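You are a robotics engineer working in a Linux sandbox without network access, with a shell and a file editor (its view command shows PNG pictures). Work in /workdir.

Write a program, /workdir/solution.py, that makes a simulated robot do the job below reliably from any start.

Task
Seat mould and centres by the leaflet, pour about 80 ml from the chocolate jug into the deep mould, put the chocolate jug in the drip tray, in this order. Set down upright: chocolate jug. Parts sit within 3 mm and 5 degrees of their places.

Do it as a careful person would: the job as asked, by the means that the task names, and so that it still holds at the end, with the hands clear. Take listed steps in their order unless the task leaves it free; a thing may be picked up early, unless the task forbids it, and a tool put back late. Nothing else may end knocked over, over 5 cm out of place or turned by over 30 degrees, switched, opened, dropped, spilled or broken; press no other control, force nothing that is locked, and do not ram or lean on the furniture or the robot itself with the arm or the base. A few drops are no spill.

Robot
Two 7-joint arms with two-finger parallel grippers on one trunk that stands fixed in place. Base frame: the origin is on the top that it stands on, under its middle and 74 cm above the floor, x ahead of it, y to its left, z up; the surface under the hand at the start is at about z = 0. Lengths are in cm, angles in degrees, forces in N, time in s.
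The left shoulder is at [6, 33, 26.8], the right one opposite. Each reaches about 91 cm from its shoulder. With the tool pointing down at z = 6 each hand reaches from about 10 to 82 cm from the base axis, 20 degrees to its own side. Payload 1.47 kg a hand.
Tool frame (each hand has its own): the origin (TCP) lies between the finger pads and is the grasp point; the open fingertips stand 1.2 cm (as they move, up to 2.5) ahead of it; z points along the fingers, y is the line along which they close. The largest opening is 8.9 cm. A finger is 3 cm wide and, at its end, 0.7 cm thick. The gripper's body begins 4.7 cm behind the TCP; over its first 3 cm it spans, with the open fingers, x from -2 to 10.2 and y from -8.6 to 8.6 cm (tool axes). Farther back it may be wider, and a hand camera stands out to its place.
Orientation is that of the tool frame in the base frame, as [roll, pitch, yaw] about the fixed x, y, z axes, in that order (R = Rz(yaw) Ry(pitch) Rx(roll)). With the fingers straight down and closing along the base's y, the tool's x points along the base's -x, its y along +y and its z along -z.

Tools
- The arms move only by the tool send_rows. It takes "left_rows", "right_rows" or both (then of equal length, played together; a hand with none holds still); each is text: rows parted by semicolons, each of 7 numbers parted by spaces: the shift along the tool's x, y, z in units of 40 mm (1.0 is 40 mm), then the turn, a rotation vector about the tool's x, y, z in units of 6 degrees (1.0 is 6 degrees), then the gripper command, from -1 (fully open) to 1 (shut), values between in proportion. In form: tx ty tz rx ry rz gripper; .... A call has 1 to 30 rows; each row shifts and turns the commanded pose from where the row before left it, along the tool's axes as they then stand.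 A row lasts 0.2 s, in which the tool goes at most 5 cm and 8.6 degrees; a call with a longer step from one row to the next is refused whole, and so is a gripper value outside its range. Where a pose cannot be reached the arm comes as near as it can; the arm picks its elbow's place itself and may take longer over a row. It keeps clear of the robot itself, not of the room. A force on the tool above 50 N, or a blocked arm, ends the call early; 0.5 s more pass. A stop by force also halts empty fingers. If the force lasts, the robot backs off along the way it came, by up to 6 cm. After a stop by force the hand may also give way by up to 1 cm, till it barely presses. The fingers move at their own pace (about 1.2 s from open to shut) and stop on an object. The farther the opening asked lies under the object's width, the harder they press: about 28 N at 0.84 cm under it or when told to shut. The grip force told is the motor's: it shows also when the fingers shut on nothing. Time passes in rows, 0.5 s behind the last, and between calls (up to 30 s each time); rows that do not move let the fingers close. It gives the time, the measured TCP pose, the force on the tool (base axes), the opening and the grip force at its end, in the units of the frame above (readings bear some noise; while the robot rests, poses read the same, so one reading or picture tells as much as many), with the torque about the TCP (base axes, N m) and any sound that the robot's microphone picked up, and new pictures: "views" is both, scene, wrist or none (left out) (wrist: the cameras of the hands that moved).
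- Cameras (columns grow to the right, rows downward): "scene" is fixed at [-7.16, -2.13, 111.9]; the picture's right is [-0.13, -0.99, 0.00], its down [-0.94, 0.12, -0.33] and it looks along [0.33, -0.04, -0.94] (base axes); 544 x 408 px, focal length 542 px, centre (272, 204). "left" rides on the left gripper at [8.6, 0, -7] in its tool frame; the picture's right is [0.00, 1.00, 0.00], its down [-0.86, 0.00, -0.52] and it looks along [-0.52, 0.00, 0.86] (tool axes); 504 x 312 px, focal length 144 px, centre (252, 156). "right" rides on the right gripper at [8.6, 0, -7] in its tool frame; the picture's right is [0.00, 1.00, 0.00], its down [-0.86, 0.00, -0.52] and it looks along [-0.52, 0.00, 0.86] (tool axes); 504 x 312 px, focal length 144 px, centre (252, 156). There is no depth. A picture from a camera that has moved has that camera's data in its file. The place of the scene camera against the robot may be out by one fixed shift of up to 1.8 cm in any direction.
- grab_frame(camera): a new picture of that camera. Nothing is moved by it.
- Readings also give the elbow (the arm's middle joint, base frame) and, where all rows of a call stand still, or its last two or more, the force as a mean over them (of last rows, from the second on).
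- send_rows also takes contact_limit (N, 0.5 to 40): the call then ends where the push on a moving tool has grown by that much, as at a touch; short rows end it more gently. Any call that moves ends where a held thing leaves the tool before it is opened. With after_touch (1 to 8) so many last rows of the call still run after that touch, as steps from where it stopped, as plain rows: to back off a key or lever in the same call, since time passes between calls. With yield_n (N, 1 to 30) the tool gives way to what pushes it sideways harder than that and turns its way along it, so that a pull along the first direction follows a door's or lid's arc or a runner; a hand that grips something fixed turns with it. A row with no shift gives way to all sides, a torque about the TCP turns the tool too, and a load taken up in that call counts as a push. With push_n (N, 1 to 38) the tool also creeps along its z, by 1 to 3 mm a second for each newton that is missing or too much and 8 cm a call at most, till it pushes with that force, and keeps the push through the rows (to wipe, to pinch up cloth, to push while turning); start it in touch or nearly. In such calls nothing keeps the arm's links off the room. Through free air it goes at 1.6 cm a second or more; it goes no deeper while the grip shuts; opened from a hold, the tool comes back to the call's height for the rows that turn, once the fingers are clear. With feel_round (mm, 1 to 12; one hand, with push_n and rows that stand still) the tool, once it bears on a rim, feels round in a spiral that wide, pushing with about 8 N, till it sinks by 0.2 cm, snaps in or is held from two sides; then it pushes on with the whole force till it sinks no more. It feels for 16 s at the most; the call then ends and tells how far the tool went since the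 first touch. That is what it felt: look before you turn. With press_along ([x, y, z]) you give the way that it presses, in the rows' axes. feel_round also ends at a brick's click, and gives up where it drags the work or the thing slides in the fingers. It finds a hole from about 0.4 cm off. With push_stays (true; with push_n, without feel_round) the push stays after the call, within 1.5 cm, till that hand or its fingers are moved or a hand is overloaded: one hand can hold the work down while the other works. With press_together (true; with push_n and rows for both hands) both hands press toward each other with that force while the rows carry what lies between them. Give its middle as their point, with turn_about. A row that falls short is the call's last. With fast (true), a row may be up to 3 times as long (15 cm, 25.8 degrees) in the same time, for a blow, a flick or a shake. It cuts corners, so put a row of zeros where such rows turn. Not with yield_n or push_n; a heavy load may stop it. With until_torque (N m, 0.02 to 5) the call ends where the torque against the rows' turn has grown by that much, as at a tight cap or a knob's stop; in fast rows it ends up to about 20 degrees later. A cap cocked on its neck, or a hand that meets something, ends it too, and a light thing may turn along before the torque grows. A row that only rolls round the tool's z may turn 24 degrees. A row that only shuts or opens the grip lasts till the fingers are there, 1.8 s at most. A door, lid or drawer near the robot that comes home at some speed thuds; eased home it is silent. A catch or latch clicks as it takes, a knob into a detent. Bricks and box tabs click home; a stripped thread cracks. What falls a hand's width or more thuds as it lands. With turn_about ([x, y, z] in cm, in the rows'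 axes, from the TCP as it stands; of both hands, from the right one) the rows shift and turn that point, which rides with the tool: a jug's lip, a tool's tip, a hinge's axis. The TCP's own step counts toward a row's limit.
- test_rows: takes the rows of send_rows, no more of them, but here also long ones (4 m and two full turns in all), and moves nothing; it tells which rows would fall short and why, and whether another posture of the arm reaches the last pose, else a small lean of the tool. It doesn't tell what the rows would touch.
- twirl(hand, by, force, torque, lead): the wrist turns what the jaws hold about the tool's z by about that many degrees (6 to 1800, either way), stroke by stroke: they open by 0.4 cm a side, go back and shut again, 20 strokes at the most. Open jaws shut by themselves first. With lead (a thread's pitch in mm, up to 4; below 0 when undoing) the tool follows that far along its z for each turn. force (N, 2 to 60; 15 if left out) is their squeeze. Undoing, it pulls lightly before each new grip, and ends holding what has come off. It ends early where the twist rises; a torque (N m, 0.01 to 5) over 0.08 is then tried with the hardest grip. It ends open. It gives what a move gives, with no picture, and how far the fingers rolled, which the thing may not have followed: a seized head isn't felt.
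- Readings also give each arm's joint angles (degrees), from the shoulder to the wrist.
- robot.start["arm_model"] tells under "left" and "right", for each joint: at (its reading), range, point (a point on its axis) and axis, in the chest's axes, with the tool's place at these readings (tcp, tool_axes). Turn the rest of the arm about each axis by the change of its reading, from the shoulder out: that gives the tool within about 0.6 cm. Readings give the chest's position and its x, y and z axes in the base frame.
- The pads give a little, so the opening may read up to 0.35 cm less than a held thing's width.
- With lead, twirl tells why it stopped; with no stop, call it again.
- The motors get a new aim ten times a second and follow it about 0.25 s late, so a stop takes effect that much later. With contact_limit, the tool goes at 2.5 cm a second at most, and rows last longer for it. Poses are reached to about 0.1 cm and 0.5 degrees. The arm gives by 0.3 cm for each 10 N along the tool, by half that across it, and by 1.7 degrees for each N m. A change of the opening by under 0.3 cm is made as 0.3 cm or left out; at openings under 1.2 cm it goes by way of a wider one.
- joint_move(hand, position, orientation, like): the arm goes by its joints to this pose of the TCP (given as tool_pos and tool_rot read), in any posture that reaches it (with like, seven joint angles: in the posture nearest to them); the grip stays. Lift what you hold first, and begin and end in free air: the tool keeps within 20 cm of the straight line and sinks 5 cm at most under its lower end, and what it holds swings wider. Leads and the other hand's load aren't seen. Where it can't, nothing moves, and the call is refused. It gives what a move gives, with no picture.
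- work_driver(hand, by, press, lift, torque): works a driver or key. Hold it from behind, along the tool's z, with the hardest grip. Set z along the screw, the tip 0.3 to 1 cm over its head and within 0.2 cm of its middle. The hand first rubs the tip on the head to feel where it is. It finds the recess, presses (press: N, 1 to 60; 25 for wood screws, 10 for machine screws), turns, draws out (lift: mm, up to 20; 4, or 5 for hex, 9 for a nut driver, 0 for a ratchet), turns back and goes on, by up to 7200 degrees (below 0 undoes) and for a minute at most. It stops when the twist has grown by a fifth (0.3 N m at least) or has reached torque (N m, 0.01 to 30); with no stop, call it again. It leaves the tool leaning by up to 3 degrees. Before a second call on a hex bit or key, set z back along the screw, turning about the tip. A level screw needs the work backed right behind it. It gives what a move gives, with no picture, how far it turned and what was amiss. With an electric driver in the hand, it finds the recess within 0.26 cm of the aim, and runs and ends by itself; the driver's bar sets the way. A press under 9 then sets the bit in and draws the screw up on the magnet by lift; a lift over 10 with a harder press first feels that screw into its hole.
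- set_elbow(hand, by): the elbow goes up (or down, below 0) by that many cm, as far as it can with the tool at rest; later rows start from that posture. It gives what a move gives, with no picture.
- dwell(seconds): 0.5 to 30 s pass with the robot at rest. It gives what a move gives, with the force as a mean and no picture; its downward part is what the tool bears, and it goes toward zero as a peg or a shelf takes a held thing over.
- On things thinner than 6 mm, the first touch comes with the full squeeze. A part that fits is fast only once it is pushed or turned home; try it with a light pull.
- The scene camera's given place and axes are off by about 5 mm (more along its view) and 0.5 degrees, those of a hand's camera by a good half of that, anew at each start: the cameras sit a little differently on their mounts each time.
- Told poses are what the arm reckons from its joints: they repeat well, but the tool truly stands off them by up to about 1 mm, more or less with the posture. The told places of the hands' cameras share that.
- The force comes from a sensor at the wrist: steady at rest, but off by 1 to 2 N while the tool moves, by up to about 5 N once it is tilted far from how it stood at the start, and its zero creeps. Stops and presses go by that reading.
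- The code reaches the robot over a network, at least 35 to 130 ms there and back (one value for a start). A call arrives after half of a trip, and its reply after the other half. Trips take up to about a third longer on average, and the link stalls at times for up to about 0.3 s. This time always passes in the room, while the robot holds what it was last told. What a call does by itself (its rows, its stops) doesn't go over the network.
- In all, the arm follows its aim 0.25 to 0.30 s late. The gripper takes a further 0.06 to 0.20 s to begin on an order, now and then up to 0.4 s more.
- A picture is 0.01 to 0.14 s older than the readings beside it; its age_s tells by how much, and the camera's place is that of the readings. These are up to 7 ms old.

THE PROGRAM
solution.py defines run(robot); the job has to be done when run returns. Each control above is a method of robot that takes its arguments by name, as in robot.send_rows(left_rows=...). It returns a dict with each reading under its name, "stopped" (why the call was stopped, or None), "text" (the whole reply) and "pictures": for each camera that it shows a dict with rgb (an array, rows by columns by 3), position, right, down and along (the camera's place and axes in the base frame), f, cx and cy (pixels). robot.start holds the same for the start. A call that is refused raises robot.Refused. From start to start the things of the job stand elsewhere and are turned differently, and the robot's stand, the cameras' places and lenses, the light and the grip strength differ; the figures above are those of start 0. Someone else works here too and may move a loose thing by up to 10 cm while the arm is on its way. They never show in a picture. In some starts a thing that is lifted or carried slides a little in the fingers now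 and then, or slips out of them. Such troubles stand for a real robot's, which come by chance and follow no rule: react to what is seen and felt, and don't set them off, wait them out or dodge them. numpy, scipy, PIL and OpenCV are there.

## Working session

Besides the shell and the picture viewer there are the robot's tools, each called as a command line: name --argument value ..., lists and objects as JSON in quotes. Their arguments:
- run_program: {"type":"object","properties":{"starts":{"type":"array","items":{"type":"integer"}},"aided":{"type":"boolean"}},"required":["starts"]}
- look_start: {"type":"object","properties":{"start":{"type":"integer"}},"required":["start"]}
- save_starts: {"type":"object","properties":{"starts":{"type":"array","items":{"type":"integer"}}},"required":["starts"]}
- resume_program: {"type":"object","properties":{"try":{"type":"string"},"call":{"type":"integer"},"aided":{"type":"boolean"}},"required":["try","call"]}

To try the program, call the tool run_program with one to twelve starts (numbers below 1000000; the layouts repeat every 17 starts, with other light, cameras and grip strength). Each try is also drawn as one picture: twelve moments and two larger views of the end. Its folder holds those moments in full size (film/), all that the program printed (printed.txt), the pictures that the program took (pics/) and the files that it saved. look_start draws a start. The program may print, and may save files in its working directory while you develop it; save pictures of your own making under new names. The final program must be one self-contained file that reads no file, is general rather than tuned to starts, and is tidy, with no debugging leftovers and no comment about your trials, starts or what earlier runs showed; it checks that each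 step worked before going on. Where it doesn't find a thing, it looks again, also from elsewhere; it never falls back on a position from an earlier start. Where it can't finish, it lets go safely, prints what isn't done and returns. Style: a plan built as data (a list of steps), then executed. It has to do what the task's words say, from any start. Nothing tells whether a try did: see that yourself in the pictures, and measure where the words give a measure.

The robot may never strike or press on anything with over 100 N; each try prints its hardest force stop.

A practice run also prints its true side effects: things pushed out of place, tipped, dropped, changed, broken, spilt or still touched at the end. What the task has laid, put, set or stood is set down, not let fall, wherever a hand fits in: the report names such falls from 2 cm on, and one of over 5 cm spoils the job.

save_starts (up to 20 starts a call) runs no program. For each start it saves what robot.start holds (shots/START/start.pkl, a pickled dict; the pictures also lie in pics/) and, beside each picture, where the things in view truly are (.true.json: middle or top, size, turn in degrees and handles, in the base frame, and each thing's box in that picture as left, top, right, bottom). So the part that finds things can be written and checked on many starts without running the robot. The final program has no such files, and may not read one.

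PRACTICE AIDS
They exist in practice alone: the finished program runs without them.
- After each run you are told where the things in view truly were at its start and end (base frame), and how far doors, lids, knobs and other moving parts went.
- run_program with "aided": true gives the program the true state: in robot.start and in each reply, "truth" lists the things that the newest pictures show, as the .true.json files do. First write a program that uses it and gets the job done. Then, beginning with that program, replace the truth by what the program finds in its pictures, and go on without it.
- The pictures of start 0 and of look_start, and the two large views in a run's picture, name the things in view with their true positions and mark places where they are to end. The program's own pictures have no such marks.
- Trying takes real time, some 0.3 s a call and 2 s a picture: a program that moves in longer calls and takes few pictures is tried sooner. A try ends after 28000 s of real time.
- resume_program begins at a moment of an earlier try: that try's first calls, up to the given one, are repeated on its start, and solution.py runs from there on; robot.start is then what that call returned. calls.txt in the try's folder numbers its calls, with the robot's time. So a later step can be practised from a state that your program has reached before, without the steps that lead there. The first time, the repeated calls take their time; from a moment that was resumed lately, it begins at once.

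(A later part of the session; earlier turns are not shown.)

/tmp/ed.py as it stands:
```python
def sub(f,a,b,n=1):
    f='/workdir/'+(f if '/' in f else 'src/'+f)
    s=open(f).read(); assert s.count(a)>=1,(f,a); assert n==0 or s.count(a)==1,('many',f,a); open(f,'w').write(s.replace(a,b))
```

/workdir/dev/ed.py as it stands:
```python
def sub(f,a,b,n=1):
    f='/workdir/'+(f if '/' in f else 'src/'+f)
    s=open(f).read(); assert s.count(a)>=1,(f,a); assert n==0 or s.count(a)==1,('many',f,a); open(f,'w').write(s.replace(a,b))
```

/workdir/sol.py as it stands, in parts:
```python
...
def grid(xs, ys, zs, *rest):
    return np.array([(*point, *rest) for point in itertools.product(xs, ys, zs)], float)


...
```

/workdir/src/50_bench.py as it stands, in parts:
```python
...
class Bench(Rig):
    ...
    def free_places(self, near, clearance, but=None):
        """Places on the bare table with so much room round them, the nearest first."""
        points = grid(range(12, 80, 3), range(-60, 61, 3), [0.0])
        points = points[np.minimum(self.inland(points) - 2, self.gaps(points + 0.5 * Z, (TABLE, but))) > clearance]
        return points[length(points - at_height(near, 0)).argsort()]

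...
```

```bash
cd /workdir && cat src/62_centres.py src/64_jug.py src/90_plan.py
```

```text
# ---------------------------------------------------------------- the centres

PINCHES = {"marshmallow": 1.97, "marzipan": 1.93, "biscuit": 1.92}  # openings that hold a centre and leave no dent
RELEASE = 2.7  # an opening that just frees a centre
TIPS = fingertip(2.0)
HELD_STANDING = np.array([0.0, 0.0, TIPS + 0.3])  # held by its top, so that the fingers stay above the dividers
SEAT_TOLERANCE = 0.16


def seat_miss(bench, centre, cavity):
    """How far a centre is from its place; infinite unless it stands."""
    miss = length(bench["mould"].frame.into(centre.frame.pos) - seat(cavity))
    return miss if centre.frame.tilt < 3 else np.inf


def deliveries(bench, centre, cavity):
    """Ways of taking a standing centre straight to its cavity."""
    mould = bench["mould"]
    for arm in bench.arms:
        goals = []
        for turned in (90, 270, 0, 180):
            goal = pose_with(HELD_STANDING, mould.frame.out(seat(cavity)), mould.frame.yaw + turned)
            toil = arm.toil(goal, RELEASE, (centre, mould, bench["carrier"])) + 2.0 * (turned % 180 == 0)
            goals.append((toil, arm.twist(goal), turned))
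        for turned in range(0, 360, 15) if min(goals)[0] < np.inf else ():
            grip = pose_with(HELD_STANDING, centre.frame.pos, mould.frame.yaw + turned)
            onward, seat_turned = min((toil + abs(twist - arm.twist(grip)) / 200, way) for toil, twist, way in goals)
            toil = arm.toil(grip, RELEASE, (centre,))
            yield toil + onward + 0.4 * (arm is not bench.active), arm, grip, seat_turned


def pinch(bench, arm, centre):
    """Closes the fingers on a centre no farther than it takes to hold it."""
    for opening in np.arange(PINCHES[centre.name], 1.66, -0.05):
        arm.grip(opening)
        bench.dwell(0.5)
        if arm.squeeze() > 0.42:
            middle = arm.frame.out(arm.frame.into(centre.frame.pos) * (1, 0, 1))
            centre.frame = replace(centre.frame, pos=middle)
            arm.take(centre)
            return
        arm.grip(RELEASE)
    raise Setback(f"the {centre.name} centre is not between the fingers")


def pick_centre(bench, arm, centre, grip):
    """Grips a centre, looking before and after, and lifts it."""
    wide = OPENINGS[centre.name]
    arm.grip(wide if arm.room(frames_of([grip, grip.raised(1.5)]), wide, (centre,)) > 0.3 else RELEASE)
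    arm.go(grip.raised(HOVER), [grip])
    found = bench.refit(centre, [arm.look()])
    shift = found.frame.pos - centre.frame.pos
    if found.support < 0.5 or length(shift) > 0.5:
        raise Setback(f"the {centre.name} centre is no longer where it was")
    centre.frame = found.frame
    if arm.feel(grip.moved(shift), 3.0):
        raise Setback(f"a finger met something by the {centre.name} centre")
    see_centre_in_hand(bench, arm, centre)
    pinch(bench, arm, centre)
    lift(arm)


def see_centre_in_hand(bench, arm, centre):
    """Checks that a centre is between the fingers where it is thought to be, and returns the view."""
    view = arm.look()
    found = bench.refit(centre, [view])
    if found.support < 0.25 or abs((found.frame.pos - centre.frame.pos) @ arm.frame.rot[:, 0]) > 0.35:
        raise Setback(f"the {centre.name} centre is not where it should be between the fingers")
    return view


def deliver(bench, centre, cavity, arm, grip, turned):
    """Sets a standing centre into its cavity and measures where it stands there."""
    mould = bench["mould"]

    def goal():
        return pose_with(arm.hold.pos, mould.frame.out(seat(cavity)), mould.frame.yaw + turned)

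    pick_centre(bench, arm, centre, grip)
    bring(arm, goal())
    check_mould(bench, see_centre_in_hand(bench, arm, centre))
    if arm.feel(goal().raised(0.35), 3.0, 1.2):
        raise Setback(f"the {centre.name} centre met something above its cavity")
    arm.settle(goal().raised(0.35))
    lower(arm, goal(), 3.0)
    arm.let_go(RELEASE)
    arm.rise(HOVER, GENTLE)
    view = arm.look()
    check_mould(bench, view)
    centre.frame = Frame.level(at_height(centre.frame.pos, mould.frame.out(seat(cavity))[2]), 0)
    found = bench.refit(centre, [view])
    if found.support < 0.55:
        raise Setback(f"the {centre.name} centre does not stand in its cavity")
    centre.frame = found.frame


def check_mould(bench, view):
    bench.mould_in_doubt = True
    bench.check_place("mould", view, reaches=(4, 2))
    bench.mould_in_doubt = False


def restaging_grips(centre):
    """Grips (cost, pose, pitch) after which a centre, set down at that pitch, stands or else lies as before."""
    axis, lean = centre.frame.rot[:, 2], centre.frame.tilt

    def grip(heading, pitch, depth, slide=0.0):
        return pose_with((slide, 0, TIPS - depth), centre.frame.pos, heading, pitch)

    if lean < 60:
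        for heading in range(0, 360, 15) if lean < 3 else (bearing(axis), bearing(axis) + 180):
            righting = np.degrees(np.arctan2(axis @ toward(heading), axis[2]))
            for pitch, depth in itertools.product((0, -12, 12, -24, 24, 36), (0.2, -0.3)):
                yield abs(pitch) / 30 - depth, grip(heading, pitch, depth), np.clip(pitch + righting, -20, 60)
    if lean >= 60:
        for heading in (bearing(axis), bearing(axis) + 180):
            rise = wrap(np.degrees(np.arctan2(axis[2], axis @ toward(heading))), 180)
            for pitch, depth in ((-10, 0.55), (-10, 0.35), (0, 0.55)):
                upright = pitch + 90 - rise
                if upright < 92:
                    yield upright / 90 - depth, grip(heading, pitch, depth, -0.6), min(upright, 66)
    if lean >= 3:
        for turned, pitch, depth in itertools.product(range(0, 360, 90), (0, -15, 15), (0.5, 0.0, -0.35)):
            if turned % 180 or depth > 0 or lean < 60:
                yield 5 + abs(pitch) / 20 - depth, grip(bearing(axis) + turned, pitch, depth), pitch


def restage(bench, centre):
    """Moves a centre that cannot be delivered as it is to a free place, and stands it up if the grip allows."""
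    ways = [(cost + arm.toil(grip, RELEASE, (centre,)), arm, grip, pitch)
            for cost, grip, pitch in restaging_grips(centre) for arm in bench.arms]
    for _ in range(12):
        way = bench.choose(ways)
        if not way:
            break
        arm, grip, pitch = way
        hold = grip.frame.inverse() @ centre.frame
        goals = resting_poses(bench, arm, centre, hold, pitch, 4.5, (0, 25, -25))
        if goals:
            pick_centre(bench, arm, centre, grip)
            set_down(arm, handiest(arm, goals))
            return
        ways = [way for way in ways if way[1] is not arm or way[3] != pitch]
    raise Setback(f"the {centre.name} centre cannot be gripped where it is")


def seat_centre(bench, kind, cavity):
    if bench.mould_in_doubt:
        refind_mould(bench)
    centre = bench.loose_centre(kind)
    bench.study(centre)
    for _ in range(6):
        way = centre.frame.tilt < 3 and bench.choose(deliveries(bench, centre, cavity))
        if way:
            deliver(bench, centre, cavity, *way)
        else:
            restage(bench, centre)
            bench.study(centre)
        if seat_miss(bench, centre, cavity) < SEAT_TOLERANCE:
            bench.seated[cavity] = centre
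            return
    raise Setback(f"the {kind} centre does not come to stand in its place")


def refind_mould(bench):
    """Finds the mould anew, with the centres that are in it."""
    mould = bench["mould"]
    view = bench.locate("mould")
    if not (mould_is_seated(bench, view) or mould_is_seated(bench, bench.locate("carrier", 26))):
        seat_mould(bench)
    for cavity, centre in bench.seated.items():
        centre.frame = Frame.level(mould.frame.out(seat(cavity)), 0)
    bench.mould_in_doubt = False


def check_centres(bench):
    """Looks at the filled mould from two sides and seats again any centre that has left its place."""
    refind_mould(bench)
    mould = bench["mould"]
    views = [bench.observe(mould.frame.pos + 2 * Z, 18, mould.frame.yaw + turned, 25) for turned in (90, 270)]
    if not bench.measure(mould, views):
        raise Setback("the mould cannot be made out")
    astray = []
    for cavity, kind in bench.recipe:
        centre = bench.seated.get(cavity)
        found = centre and bench.refit(centre, views)
        if found and found.support > 0.5:
            centre.frame = found.frame
        if not found or found.support <= 0.5 or seat_miss(bench, centre, cavity) > SEAT_TOLERANCE + 0.07:
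            astray.append((cavity, kind))
    for cavity, kind in astray:
        bench.seated.pop(cavity, None)
        seat_centre(bench, kind, cavity)
    if astray:
        raise Setback("some centres had to be seated again")
# ---------------------------------------------------------------- the jug

GRIP_HEIGHT, JUG_HOVER = 6.5, 7.0
LIP = np.array([2.82 + SPOUT_LENGTH, 0.0, JUG.high])
MOST_TILT = 89.9
JUG_AREA = np.pi * JUG_BORE ** 2
CLINGING = 12.5  # what stays in a tilted jug beyond the level of its lip
TRAY_LEEWAY = Prism(5.0, 3.0, -1.0, 1.0, 0.8)  # where on the tray's floor the jug's axis may stand
ANY_SLANT = tuple(itertools.product((0, 180, 30, -30, 150, 210), (0, 20, 35)))  # turn and pitch of grips
POURING_SLANTS = ((0, 25), (0, 35), (0, 45), (0, 55))
ROUNDABOUT = 20.0  # the cost of a way on which the jug would have to swing high


def kept_at(tilt):
    """How much chocolate stays in the jug at a tilt."""
    across = np.linspace(-JUG_BORE, JUG_BORE, 200)
    depths = np.maximum(JUG.high - JUG_FLOOR - (JUG_BORE - across) * np.tan(np.radians(tilt)), 0)
    return CLINGING + np.trapezoid(2 * depths * np.sqrt(JUG_BORE ** 2 - across ** 2), across)


def tilt_keeping(amount):
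    return brentq(lambda tilt: kept_at(tilt) - amount, 1, MOST_TILT) if amount > kept_at(MOST_TILT) else MOST_TILT


def jug_grip(jug, turned, pitch):
    return Pose(jug.out(GRIP_HEIGHT * Z), jug.yaw + turned, pitch)


def pouring_poses(bench, hold, heading, tilts=(0, 10, 25, 40, 65, MOST_TILT)):
    """Poses that tilt the jug from beside the carrier, its lip coming over the middle as low as the centres allow."""
    carrier, spheres, poses = bench["carrier"].frame, hand_spheres(2 * JUG.corner), []
    aside = brentq(lambda by: flat_distance([CARRIER], -by * toward(heading - carrier.yaw)) - 4.5, 0, 30) - LIP[0]
    for tilt in tilts:
        rot = turn(Z, heading) @ turn(Y, tilt)
        jug = Frame(carrier.pos - aside * ramp(tilt, 40, 10) * toward(heading) - rot @ LIP, rot)
        pose = holding_at(jug, hold)
        lowest = min(underside(bench["jug"], jug), (pose.frame.out(spheres[:, :3])[:, 2] - spheres[:, 3]).min())
        poses.append(pose.raised(CARRYING_HEIGHT - lowest))
    return poses


def cheapest_first(bench, arm, hold, ways):
    """Sorts the (cost, poses) that can be done, counting how far the wrist has to turn to get there."""
    twist = arm.twist(holding_at(bench["jug"].frame, hold))
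    ways = ((cost + abs(arm.twist(poses[0]) - twist) / 200, poses) for cost, poses in ways if cost < np.inf)
    return sorted(ways, key=lambda way: way[0])


def tray_ways(bench, arm, hold):
    """The (cost, poses) of standing the jug in the tray."""
    tray, ways = bench["tray"].frame, []
    outward = arm.azimuth(tray.pos)
    for twist, short in itertools.product(range(-150, 151, 30), (0, 1.0, 1.8, 2.5, 3.2)):
        heading = outward + twist
        axis = tray.pos + 0.9 * toward(heading) - short * toward(outward)
        if TRAY_LEEWAY.distance(tray.into(axis)) < 0:
            pose = holding_at(Frame.level(at_height(axis, TRAY_FLOOR), heading), hold)
            ways.append((arm.toil(pose, FULL_OPENING, (bench["jug"],), 0.5) + short / 2,
                         [pose.raised(JUG_CARRYING_HEIGHT - TRAY_FLOOR), pose]))
    return cheapest_first(bench, arm, hold, ways)


def pouring_ways(bench, arm, hold):
    """The (cost, poses) of tilting the jug, which had best begin above the bare table and go on to the tray."""
    jug, ways = bench["jug"], []
    later = min([4.0] + [cost for cost, _ in tray_ways(bench, arm, hold)])
    for twist in range(-120, 121, 20):
        poses = pouring_poses(bench, hold, arm.azimuth(bench["carrier"].frame.pos) + twist)
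        below = at_height(poses[0].frame.out(hold.pos), 0.5)
        if (arm.room(frames_of(poses), 2 * JUG.corner, (jug,)) > 0.8 and bench.inland(below) > 4
                and arm.posture_for(poses[0], poses[1:]) is not None):
            crowding = ramp(bench.gaps(below, (TABLE, jug)), 4.5, 2.5)
            ways.append((arm.effort(poses[0], poses[-1]) + crowding + later, poses))
    return cheapest_first(bench, arm, hold, ways)


def plain_way(arm, grip, ways):
    """The cheapest of some (cost, poses) to which rows lead straight on from a grip, with the poses on the way."""
    for cost, poses in ways[:10]:
        lifted = replace(grip, pos=at_height(grip.pos, poses[0].pos[2]))
        onward = [lifted, *paced(arm.sweep(lifted, poses[0]), STEADY), *poses[1:]]
        posture = arm.posture_for(grip.raised(JUG_HOVER), [grip, *onward])
        if posture is not None and arm.model.strain(posture) < MOST_EFFORT:
            return cost, onward
    return ROUNDABOUT + min((cost for cost, _ in ways), default=np.inf), []


def grip_jug(bench, arm, grip, turned, onward=()):
    """Grips the jug round its body, looking before and after, and lifts it."""
    jug = bench["jug"]
    arm.grip(FULL_OPENING)
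    arm.go(grip.raised(JUG_HOVER), [grip, *onward])
    for _ in range(2):
        bench.check_place("jug", arm.look(), SHIFTS, 1.0)
        if arm.feel(jug_grip(jug.frame, turned, grip.pitch), 3.0, 0.5):
            raise Setback("a finger met something by the jug")
    arm.grip(0.0)
    arm.take(jug)
    check_grip(arm)
    arm.measure_jug()
    lift(arm)


def jug_grips(bench, slants):
    """Every (cost, arm, grip, turned) by which the jug can be gripped at one of some (turned, pitch)."""
    for arm, (turned, pitch) in itertools.product(bench.arms, slants):
        grip = jug_grip(bench["jug"].frame, turned, pitch)
        toil = arm.toil(grip, FULL_OPENING, (), 0.3) + arm.effort(grip.raised(JUG_HOVER)) / 4
        if toil < np.inf:
            yield toil, arm, grip, turned


def turn_jug(bench):
    """Stands the jug on a free place with its handle toward the arm, if it can."""
    jug = bench["jug"]
    ways = list(jug_grips(bench, ANY_SLANT))
    for arm, grip, turned in filter(None, (bench.choose(ways) for _ in ways)):
        hold = grip.frame.inverse() @ jug.frame
        goals = resting_poses(bench, arm, jug, hold, grip.pitch, 7.5, turned + np.array([0, 30, -30]))
        if goals:
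            grip_jug(bench, arm, grip, turned)
            set_down(arm, handiest(arm, goals))
            return


def take_jug(bench, slants, ways):
    """Picks the jug up so that it has a plain way on, of ways(bench, arm, hold); turns it first if there is none."""
    for dearest in (ROUNDABOUT, np.inf, np.inf):
        bench.locate("jug", 16)
        options = []
        for toil, arm, grip, turned in jug_grips(bench, slants):
            cost, onward = plain_way(arm, grip, ways(bench, arm, grip.frame.inverse() @ bench["jug"].frame))
            options.append((toil + cost + abs(grip.pitch - 45) / 30, arm, grip, turned, onward))
        option = bench.choose(option for option in options if option[0] < dearest)
        if option:
            grip_jug(bench, *option)
            return option[0]
        turn_jug(bench)
    raise Setback("there is no fit grip on the jug")


def carry_jug(bench, arm, ways):
    """Brings the jug to the first pose of one of some (cost, poses), for choice by a low way; returns those poses."""
    low_ways = (way for ceiling in (12, 16) for way in ways[:12] if arm.row_way(way[1][0], way[1][1:], ceiling))
    for _, poses in itertools.islice(itertools.chain(low_ways, ways), 8):
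        with suppress(Blocked):
            arm.go(poses[0], poses[1:])
            return poses
    raise Setback("there is no way on for the jug")


def contents(view, jug):
    """How much chocolate a view shows in a jug that is upright at about a frame; nan if it shows none."""
    found = slid_jug(view, jug)
    level = chocolate_level(view, found.frame) if found.support > LEAST_SUPPORT["jug"] else None
    return np.nan if level is None else JUG_AREA * (level - JUG_FLOOR)


def gauge(bench):
    """How much chocolate is in the standing jug, from two looks into it that agree."""
    bench.locate("jug", 16)
    jug, amounts = bench["jug"].frame, []
    for distance, pitch in ((11, 10), (10.5, 2), (12, 18), (14, 10)):
        amount = contents(bench.observe(jug.out(JUG.high * Z), distance, pitch=pitch), jug)
        for other in amounts:
            if abs(amount - other) < 8:
                return (amount + other) / 2
        amounts.append(amount)
    raise Setback("the level in the jug cannot be made out")


def tip_jug(bench, arm, onset, tilt):
    """Tilts the jug, slowly from where it is about to run, lets it run dry and drip off, and rights it."""
    bench.check_place("carrier", arm.look())
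    rising, running = (pouring_poses(bench, arm.hold, arm.held.frame.yaw, np.linspace(a, b, 12))
                       for a, b in ((0, onset), (onset, tilt)))
    arm.line(rising[0], GENTLE)
    try:
        arm.escort(as_path(rising))
        arm.follow(as_path(running), SLOW)
        bench.dwell(12.0)
        arm.follow(as_path(running[::-1]), GENTLE)
        bench.dwell(2.0)
        arm.escort(as_path(rising[::-1]))
    except Setback:
        arm.rise(max(CARRYING_HEIGHT + 1 - underside(arm.held, arm.held.frame), 0), GENTLE)
        arm.line(rising[0].raised(max(CARRYING_HEIGHT - underside(arm.held, rising[0].frame @ arm.hold), 0)), GENTLE)
        raise


def pour(bench, amount, leeway):
    """Tilts the jug just so far that the rest stays in, unless all but some leeway of the amount has run out."""
    fill = gauge(bench)
    if bench.first_fill is None and fill < amount:
        raise Setback("the jug seems to hold too little")
    bench.first_fill = bench.first_fill or fill
    rest, untouched = max(bench.first_fill - amount, CLINGING), fill > bench.first_fill - 8
    if fill < rest + leeway:
        print(f"About {bench.first_fill - fill:.0f} of {bench.first_fill:.0f} ml are poured.")
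        return
    if untouched and bench.mould_in_doubt:
        refind_mould(bench)
    bench.locate("carrier", 26)
    bench.locate("tray", 20)
    arm = take_jug(bench, POURING_SLANTS, pouring_ways)
    carry_jug(bench, arm, pouring_ways(bench, arm, arm.hold))
    if untouched:
        check_mould(bench, arm.look())
    tip_jug(bench, arm, tilt_keeping(bench.first_fill) - 8, tilt_keeping(rest))
    bench.dwell(3.0)
    if not contents(arm.look().past_fingers(), arm.held.frame) < rest + 28:
        raise Setback("too little seems to have run out of the jug")


def jug_is_in_tray(bench):
    jug, tray = bench["jug"], bench["tray"]
    return (bench.measure(tray, [bench.locate("jug", 16)])
            and TRAY_LEEWAY.distance(tray.frame.into(at_height(jug.frame.pos, 0))) < 0.5)


def stand_jug_in_tray(bench):
    arm = next((arm for arm in bench.arms if arm.held), None)
    if arm and plain_way(arm, arm.pose, tray_ways(bench, arm, arm.hold))[0] > ROUNDABOUT:
        put_back(bench, arm)
    if not (arm and arm.held):
        if jug_is_in_tray(bench):
            return
        bench.locate("tray", 20)
        arm = take_jug(bench, ANY_SLANT + POURING_SLANTS, tray_ways)
    set_down(arm, carry_jug(bench, arm, tray_ways(bench, arm, arm.hold))[-1])
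    if not jug_is_in_tray(bench):
        raise Setback("the jug does not stand in the tray")
# ---------------------------------------------------------------- the plan

AMOUNT = 80.0


@dataclass(frozen=True)
class Step:
    text: str
    action: object
    arguments: tuple = ()
    attempts: int = 4


def clear_hands(bench):
    for arm in bench.arms:
        arm.withdraw()
        arm.go_home()


def preparation(bench):
    return [Step("find the things on the table", survey),
            *(Step(f"check the {arm.hand} camera", calibrate_camera, (arm,)) for arm in bench.arms),
            Step("read the leaflet", study_leaflet)]


def job(bench):
    return [Step("seat the mould on the carrier", seat_mould, attempts=6),
            *(Step(f"seat a {kind} centre in row {cavity[0] + 1}, place {cavity[1] + 1}", seat_centre, (kind, cavity), 12)
              for cavity, kind in bench.recipe),
            Step("check that all centres are seated", check_centres),
            Step(f"pour {AMOUNT:.0f} ml into the mould", pour, (AMOUNT, 6.0), 10),
            Step("stand the jug in the drip tray", stand_jug_in_tray, attempts=10),
            Step("check the amount and top it up if need be", pour, (AMOUNT, 12.0), 6),
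            Step("check that the jug is in the drip tray", stand_jug_in_tray, attempts=10)]


def carry_out(bench, step):
    """Tries a step, freeing the hands after each setback, and returns whether it worked."""
    for _ in range(step.attempts):
        try:
            step.action(bench, *step.arguments)
            return True
        except Setback as setback:
            print(f"{step.text}: {setback}")
            if isinstance(setback, Blocked):
                bench.rule_out_last_choice()
            recover(bench)
    return False


def execute(bench, plan):
    """Carries out steps in their order and returns those that are left undone."""
    return list(itertools.dropwhile(lambda step: carry_out(bench, step), plan))


def run(robot):
    bench = Bench(robot)
    undone = execute(bench, preparation(bench))
    undone = undone + job(bench) if undone else execute(bench, job(bench))
    undone += execute(bench, [Step("take the hands clear", clear_hands)])
    print("Not done: " + "; ".join(step.text for step in undone) if undone else "All done.")
```

```bash
cd /workdir && cat dev/log.py dev/rep.sh
```

```text
# dev hook: logs calls, fits and truth; does not change behaviour
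import pickle as _pk, time as _time, sys as _sys, traceback as _tb
_LOG=open('log.txt','w'); _S=[]; _B={}
np.set_printoptions(suppress=True,precision=2,linewidth=200)
def _log(*a):
    b=_B.get('b'); print(f"{b.readings['t']:6.1f}" if b else '',*a,file=_LOG,flush=True)
_call=Rig.call
def _callw(self,control,**k):
    _B['b']=self; _B['n']=_B.get('n',0)+1
    try: r=_call(self,control,**k)
    except Setback as e: _log('  REFUSED',str(e)[:60],k.get('hand'),np.round(k.get('like',0)).tolist(),np.round(k.get('position',0),1)); raise
    if r.get('truth') is not None:
        old=_B.get('truth') or []; _B['truth']=r['truth']; P=lambda t:np.array(t.get('centre',t.get('top')))
        for t in r['truth']:
            o=min([u for u in old if u['name']==t['name']],key=lambda u:length(P(u)-P(t)),default=None); h=[a.held for a in self.arms if a.held]
            if o and len(old)==len(r['truth']) and (length(P(o)-P(t))>0.45 or abs(o.get('tilt',0)-t.get('tilt',0))>6) and not (h and h[0].name in t['name'] and length(h[0].frame.pos-P(t))<(0.45 if h[0].name in LOOKS else 5.5)): _log('    TRUTH',t['name'],P(o),o.get('tilt'),'->',P(t),t.get('tilt'))
    if control!='grab_frame':
        h=k.get('hand') or ('left' if 'left_rows' in k else 'right' if 'right_rows' in k else self.active.hand); a=self.arms[h=='right']; p=a.pose
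        _log(f"  #{_B['n']} {control[:5]} {h[0]} {p.pos} h{wrap(p.heading):.0f} p{p.pitch:.0f} q{a.posture.round().astype(int).tolist() if control=='joint_move' else ''} o{a.reading('opening')} g{a.reading('grasp_force')} F{a.reading('contact_force')}",(r.get('stopped') or '').replace('the force on the tool changed by as much as was asked','TOUCH').split(';')[0],r.get('sound') or '','<'.join(_sys._getframe(i).f_code.co_name for i in (3,4,5)) if control=='send_rows' else '')
    return r
Rig.call=_callw
_look=Arm.look
def _lookw(self):
    v=_look(self); f=_sys._getframe(1); names=[]
    while f and len(names)<3: names.append(f.f_code.co_name); f=f.f_back
    v.index=len(_S)
    _S.append(dict(tag='<'.join(names),hand=self.hand,rgb=v.rgb,told=(v.told.pos,v.told.rot),focal=v.focal,middle=v.middle,tool=(v.tool.pos,v.tool.rot),opening=v.opening,truth=_B.get('truth'),error=self.camera.error.copy(),table=self.camera.table,things=[(t.name,t.frame.pos,t.frame.rot) for t in self.rig.things],walls=[(t.frame.pos,t.frame.rot) for t in self.rig.fixtures if t.name=='wall'],top=self.rig.table and (self.rig.table.frame.pos,self.rig.table.frame.rot,self.rig.table.parts[0].long,self.rig.table.parts[0].wide),q=self.posture))
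    _log(f"  #{_B['n']} look {v.index} {_S[-1]['tag']}")
    return v
Arm.look=_lookw
def _true(name,pos):
    c=[t for t in _B.get('truth') or [] if name in t['name']]
    if not c: return ''
    t=min(c,key=lambda t:apart(t.get('centre',t.get('top')),pos)); p=np.array(t.get('centre',t.get('top')))
    return f"true {p} y{t['yaw']} t{t.get('tilt')} d{(pos-p)[:2]}"
_fit=fit
def fit(shape,frame,views,*a,**k):
    F=_fit(shape,frame,views,*a,**k); n=next((n for n,s in SHAPES.items() if s is shape),None); who=_sys._getframe(1).f_code.co_name
    if n and who not in('<genexpr>','slid_jug'): _log(f"    fit {n} {[getattr(v,'index',-1) for v in views][-3:]} s{F.support:.2f}/{F.count} {F.frame.pos} y{F.frame.yaw:.1f} t{F.frame.tilt:.1f} moved{F.frame.pos-frame.pos}",_true(n.split()[-1],F.frame.pos))
    return F
def _wrap(name,after=None):
    f=globals()[name]
    def g(*a,**k):
        r=f(*a,**k); _log('   ',name,after(r,*a) if after else r); return r
    globals()[name]=g
_wrap('pinch',lambda r,b,a,c:f"{c.name} {a.asked} {a.reading('grasp_force')}"); _wrap("contents"); _wrap("gauge"); _wrap('seat_miss',lambda r,b,c,cav:f"{r:.2f} {b['mould'].frame.into(c.frame.pos)-seat(cav)}"); _wrap('mould_is_seated'); _wrap('tilt_keeping')
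_meas=Bench.measure
def _measw(self,t,views,*a,**k):
    global best_of
    keep=best_of; got=[]; f0=t.frame
    def bo(fits): got.append(keep(fits)); return got[-1]
    best_of=bo
    try: r=_meas(self,t,views,*a,**k)
    finally: best_of=keep
    F=got[-1]; _log(f"    fit {t.name} {[getattr(v,'index',-1) for v in views][-3:]} s{F.support:.2f}/{F.count} {F.frame.pos} y{F.frame.yaw:.1f} t{F.frame.tilt:.1f} moved{F.frame.pos-f0.pos}",_true(t.name,F.frame.pos)); return r
Bench.measure=_measw
_oj=Bench.orient_jug
def _ojw(self,v): _oj(self,v); f=self['jug'].frame; _log(f'    oriented {f.pos} {f.yaw:.0f}',_true('jug',f.pos))
Bench.orient_jug=_ojw
_sj=Arm.sight_jug
def _sjw(self):
    global slid_jug
    keep=slid_jug; got=[]
    def sj(*a): got.append(keep(*a)); return got[-1]
    slid_jug=sj; f0=self.held.frame
    try: return _sj(self)
    finally:
        slid_jug=keep
        if got: F=got[-1]; t=[t for t in _B.get('truth') or [] if 'jug' in t['name']]; _log(f"    sight s{F.support:.2f}/{F.count} {F.frame.pos} t{F.frame.tilt:.0f} moved{F.frame.pos-f0.pos}", t and f"true {np.array(t[0].get('centre',t[0].get('top')))} t{t[0].get('tilt')}")
Arm.sight_jug=_sjw
_study=Bench.study
def _studyw(self,c):
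    r=_study(self,c); _log('    studied',c.name,c.frame.pos,f'tilt {c.frame.tilt:.0f} axis {bearing(c.frame.rot[:,2]):.0f}',_true(c.name,c.frame.pos),len(self.centres)); return r
Bench.study=_studyw
_co=carry_out
def carry_out(bench,step):
    _B['b']=bench; _log('STEP',step.text,f"(call {_B.get('n',0)})")
    if _B.get('stop') and _B['stop'] in step.text: return False
    return _co(bench,step)
_rec=recover
def recover(bench):
    _log('SETBACK',_sys.exc_info()[1]); _rec(bench)
_run=run
def run(robot):
    t0=_time.time(); c0=_time.process_time()
    try: _run(robot)
    finally:
        _pk.dump({k:v for k,v in robot.start.items() if k!='pictures'},open('start.pkl','wb')); _pk.dump(_S,open('S.pkl','wb')); print(f"real {_time.time()-t0:.0f} cpu {_time.process_time()-c0:.0f} pics {len(_S)}")
#!/bin/bash
# short report of the runs with a number
for r in /workdir/runs/$1_*; do echo == $(basename $r); grep "SETBACK\|TRUTH\|REFUSED\|gauge [0-9N]\|tilt_keeping" $r/log.txt | awk '!($2=="TRUTH" && $1<60)' | cut -c1-150 | uniq -c -f1 | cut -c6- | head -${2:-25}; done
```

```bash
cd /workdir && ./py - <<'E'
from ed import sub
sub('50_bench.py', 'grid(range(12, 80, 3), range(-60, 61, 3), [0.0])', 'grid(range(18, 80, 3), range(-60, 61, 3), [0.0])')
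E
./build.sh dev/log.py
```

```text
(no output)
```

run_program --starts '[314,311,306]' --aided true

```text
start 314: the program ran to its end; ended at 899 s after 523 calls; force stops 0; side effects: none; picture: runs/040_start314/film.png
truly, at the start (base frame, cm): steel carrier middle [50.8, -1.1, 0.7], turned -110.0 degrees; deep mould middle [79.9, 11.4, 3.0], turned -5.0 degrees; marshmallow centre middle [8.8, -3.0, 1.3], turned -146.0 degrees; biscuit centre middle [7.1, 13.6, 1.0], turned 143.0 degrees; marzipan centre middle [13.0, 17.8, 1.0], turned 89.0 degrees; biscuit centre middle [17.1, 4.4, 1.8], turned -28.0 degrees; marzipan centre middle [24.2, 25.0, 1.0], turned 109.0 degrees; marshmallow centre middle [17.5, -12.7, 1.0], turned 77.0 degrees; marshmallow centre middle [23.6, -0.2, 1.8], turned 0.0 degrees; marzipan centre middle [21.4, 17.2, 1.0], turned -101.0 degrees; biscuit centre middle [21.0, 4.7, 1.8], turned -86.0 degrees; marzipan centre middle [28.9, 7.8, 1.8], turned 46.0 degrees; biscuit centre middle [33.8, 9.9, 1.0], turned 33.0 degrees; marshmallow centre middle [29.1, -10.7, 1.0], turned 99.0 degrees; chocolate jug middle [70.6, -6.1, 4.3], turned 108.0 degrees; drip tray top [90.9, -11.1, 0.4], turned 29.0 degrees
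truly, at the end (base frame, cm): steel carrier middle [50.8, -1.1, 0.7], turned -110.0 degrees; deep mould middle [50.8, -1.1, 1.5], turned -110.0 degrees; marshmallow centre middle [51.8, -8.8, 1.9], turned 163.0 degrees; biscuit centre middle [56.6, 4.0, 1.9], turned -170.0 degrees; marzipan centre middle [55.0, -0.3, 1.9], turned 46.0 degrees; biscuit centre middle [53.3, -4.6, 1.9], turned -73.0 degrees; marzipan centre middle [53.2, 5.2, 1.9], turned 79.0 degrees; marshmallow centre middle [51.6, 1.0, 1.9], turned 122.0 degrees; marshmallow centre middle [50.0, -3.3, 1.9], turned 32.0 degrees; marzipan centre middle [48.4, -7.7, 1.9], turned -147.0 degrees; biscuit centre middle [48.2, 2.2, 1.9], turned -117.0 degrees; marzipan centre middle [46.7, -2.1, 1.9], turned 16.0 degrees; biscuit centre middle [45.0, -6.4, 1.9], turned 18.0 degrees; marshmallow centre middle [49.8, 6.5, 1.9], turned 130.0 degrees; chocolate jug middle [90.0, -11.7, 4.7], turned -16.0 degrees; leaflet middle [62.9, 32.0, 13.3], turned -6.0 degrees
seat a marzipan centre in row 2, place 4: the right arm was stopped: stopped in row 1 (right hand): the held thing left the tool; the commanded pose is now the measured one
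About 90 of 97 ml are poured.
All done.
real 1385 cpu 102 pics 157

start 311: the program ran to its end; ended at 828 s after 523 calls; force stops 0; side effects: none; picture: runs/040_start311/film.png
truly, at the start (base frame, cm): steel carrier middle [48.0, -14.9, 0.7], turned -15.0 degrees; deep mould middle [71.7, 12.5, 3.0], turned -1.0 degrees; marshmallow centre middle [11.2, 12.2, 1.0], turned -32.0 degrees; biscuit centre middle [19.0, 12.5, 1.0], turned -99.0 degrees; marzipan centre middle [1.0, 9.1, 1.0], turned 63.0 degrees; biscuit centre middle [16.9, -2.0, 1.8], turned -2.0 degrees; marzipan centre middle [19.6, 3.6, 1.8], turned 24.0 degrees; marshmallow centre middle [16.7, -7.2, 1.8], turned -2.0 degrees; marshmallow centre middle [23.3, -9.6, 1.8], turned -55.0 degrees; marzipan centre middle [31.8, 9.6, 1.0], turned -4.0 degrees; biscuit centre middle [22.1, -2.1, 1.8], turned -2.0 degrees; marzipan centre middle [26.1, 4.6, 1.8], turned 164.0 degrees; biscuit centre middle [26.6, -4.6, 1.8], turned -106.0 degrees; marshmallow centre middle [28.1, -10.7, 1.8], turned 136.0 degrees; chocolate jug middle [67.4, -2.4, 4.3], turned -94.0 degrees; drip tray top [87.8, -7.9, 0.4], turned 17.0 degrees
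truly, at the end (base frame, cm): steel carrier middle [48.0, -14.9, 0.7], turned -15.0 degrees; deep mould middle [48.0, -14.9, 1.5], turned -15.0 degrees; marshmallow centre middle [40.6, -16.7, 1.9], turned -92.0 degrees; biscuit centre middle [53.9, -20.1, 1.9], turned -157.0 degrees; marzipan centre middle [49.5, -19.0, 1.9], turned 33.0 degrees; biscuit centre middle [44.8, -17.9, 1.9], turned 13.0 degrees; marzipan centre middle [54.7, -16.5, 1.9], turned -22.0 degrees; marshmallow centre middle [50.2, -15.5, 1.9], turned 27.0 degrees; marshmallow centre middle [45.8, -14.4, 1.9], turned -40.0 degrees; marzipan centre middle [46.8, -10.8, 1.9], turned -33.0 degrees; biscuit centre middle [51.1, -12.1, 1.9], turned 13.0 degrees; marzipan centre middle [41.5, -13.1, 1.9], turned 132.0 degrees; biscuit centre middle [42.3, -9.8, 1.9], turned -91.0 degrees; marshmallow centre middle [55.6, -13.1, 1.9], turned 123.0 degrees; chocolate jug middle [87.1, -7.9, 4.7], turned -164.0 degrees; drip tray top [87.8, -7.8, 0.4], turned 17.0 degrees
seat a biscuit centre in row 3, place 4: the biscuit centre is not where it should be between the fingers
seat a biscuit centre in row 3, place 4: the biscuit centre is not to be seen where it was
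About 76 of 97 ml are poured.
All done.
real 1142 cpu 66 pics 159

start 306: the program ran to its end; ended at 899 s after 580 calls; force stops 0; side effects: none; picture: runs/040_start306/film.png
truly, at the start (base frame, cm): steel carrier middle [20.7, -8.2, 0.7], turned 9.0 degrees; deep mould middle [46.6, -37.2, 3.0], turned -82.0 degrees; marshmallow centre middle [24.6, 34.8, 1.0], turned -32.0 degrees; biscuit centre middle [42.3, 38.3, 1.3], turned -122.0 degrees; marzipan centre middle [49.6, 38.5, 1.0], turned 179.0 degrees; biscuit centre middle [43.8, 28.7, 1.8], turned 21.0 degrees; marzipan centre middle [52.6, 26.8, 1.8], turned 75.0 degrees; marshmallow centre middle [35.1, 28.6, 1.0], turned -89.0 degrees; marshmallow centre middle [23.2, 10.4, 1.0], turned -125.0 degrees; marzipan centre middle [49.8, 22.5, 1.8], turned 76.0 degrees; biscuit centre middle [42.9, 23.7, 1.8], turned 46.0 degrees; marzipan centre middle [40.9, 2.8, 1.0], turned 42.0 degrees; biscuit centre middle [50.2, 9.4, 1.0], turned 78.0 degrees; marshmallow centre middle [18.5, 11.2, 1.0], turned -159.0 degrees; chocolate jug middle [26.2, -27.4, 4.3], turned -128.0 degrees; drip tray top [26.7, -43.1, 0.4], turned -73.0 degrees
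truly, at the end (base frame, cm): steel carrier middle [20.7, -8.2, 0.7], turned 9.0 degrees; deep mould middle [20.6, -8.3, 1.5], turned 9.0 degrees; marshmallow centre middle [26.7, -3.6, 1.9], turned -48.0 degrees; biscuit centre middle [13.3, -5.9, 1.9], turned 149.0 degrees; marzipan centre middle [17.9, -5.2, 1.9], turned -13.0 degrees; biscuit centre middle [22.3, -4.4, 1.9], turned -39.0 degrees; marzipan centre middle [13.9, -9.4, 1.9], turned 0.0 degrees; marshmallow centre middle [18.3, -8.5, 1.9], turned 157.0 degrees; marshmallow centre middle [14.5, -12.9, 1.9], turned -157.0 degrees; marzipan centre middle [27.4, -7.2, 1.9], turned 30.0 degrees; biscuit centre middle [19.0, -12.2, 1.9], turned -14.0 degrees; marzipan centre middle [23.5, -11.5, 1.9], turned 12.0 degrees; biscuit centre middle [27.9, -10.8, 1.9], turned 48.0 degrees; marshmallow centre middle [22.8, -8.0, 1.9], turned -175.0 degrees; chocolate jug middle [27.2, -42.5, 4.7], turned 45.0 degrees; drip tray top [26.7, -43.1, 0.4], turned -73.0 degrees
seat a biscuit centre in row 3, place 4: the left arm was stopped: stopped in row 3 (left hand): the held thing left the tool; the commanded pose is now the measured one
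stand the jug in the drip tray: the jug has slid in the hand
About 81 of 98 ml are poured.
All done.
real 1331 cpu 77 pics 174
```

```bash
cd /workdir && dev/rep.sh 040 30; for s in 314 311 306; do echo $s; grep "contents\|gauge " runs/040_start$s/log.txt; done
```

```text
== 040_start306
 1  214.1     TRUTH marshmallow centre [29.9 23.9  1.3] 24 -> [30.  23.4  1. ] 0
 1  395.8     TRUTH biscuit centre [42.2 38.3  1.2] 19 -> [42.1 38.1  1. ] 0
 1  395.8 SETBACK the left arm was stopped: stopped in row 3 (left hand): the held thing left the tool; the commanded pose is now the measured one
 1  606.7     TRUTH marzipan centre [54.1 45.   1.3] 24 -> [53.6 44.9  1. ] 0
 1  663.2     gauge 97.60352834929348
 1  748.3     tilt_keeping 60.688715975280594
 1  748.3     tilt_keeping 85.71745648047768
 1  812.0 SETBACK the jug has slid in the hand
 1  889.6     gauge 16.995639264802346
== 040_start311
 1  377.5     TRUTH biscuit centre [19.  12.5  1. ] 0 -> [28.4 12.7  1. ] 0
 1  377.5 SETBACK the biscuit centre is not where it should be between the fingers
 1  381.9 SETBACK the biscuit centre is not to be seen where it was
 1  671.8     gauge 97.11793865601342
 1  730.5     tilt_keeping 60.80826177369737
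 1  730.5     tilt_keeping 85.99302290326612
 1  824.1     gauge 21.36594650432295
== 040_start314
 1  225.3   REFUSED joint_move was refused: it found no way there; nothing moved left [39.0, 24.0, 42.0, 104.0, -13.0, 75.0, -148.0] [ 17.5 -13.4  15.1]
 1  256.2     TRUTH marshmallow centre [18.  -9.2  1.3] 12 -> [18.  -9.5  1. ] 0
 1  537.9 SETBACK the right arm was stopped: stopped in row 1 (right hand): the held thing left the tool; the commanded pose is now the measured one
 1  674.8     gauge 96.63234896273335
 1  731.3     tilt_keeping 60.92801425623221
 1  731.3     tilt_keeping 86.28223162325418
 1  888.6     gauge 6.798255705920939
314
 669.5     contents 96.63234896273335
 674.8     contents 96.63234896273335
 674.8     gauge 96.63234896273335
 783.0     contents 4.370307239520604
 883.1     contents 9.226204172321275
 888.6     contents 4.370307239520604
 888.6     gauge 6.798255705920939
311
 668.1     contents 96.63234896273335
 671.8     contents 97.60352834929348
 671.8     gauge 97.11793865601342
 780.4     contents 26.707433130403682
 822.5     contents 21.851536197603018
 824.1     contents 20.880356811042883
 824.1     gauge 21.36594650432295
306
 659.6     contents 98.57470773585362
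 663.2     contents 96.63234896273335
 663.2     gauge 97.60352834929348
 798.4     contents 11.168562945441543
 888.1     contents 18.937998037922615
 889.6     contents 15.053280491682077
 889.6     gauge 16.995639264802346
```

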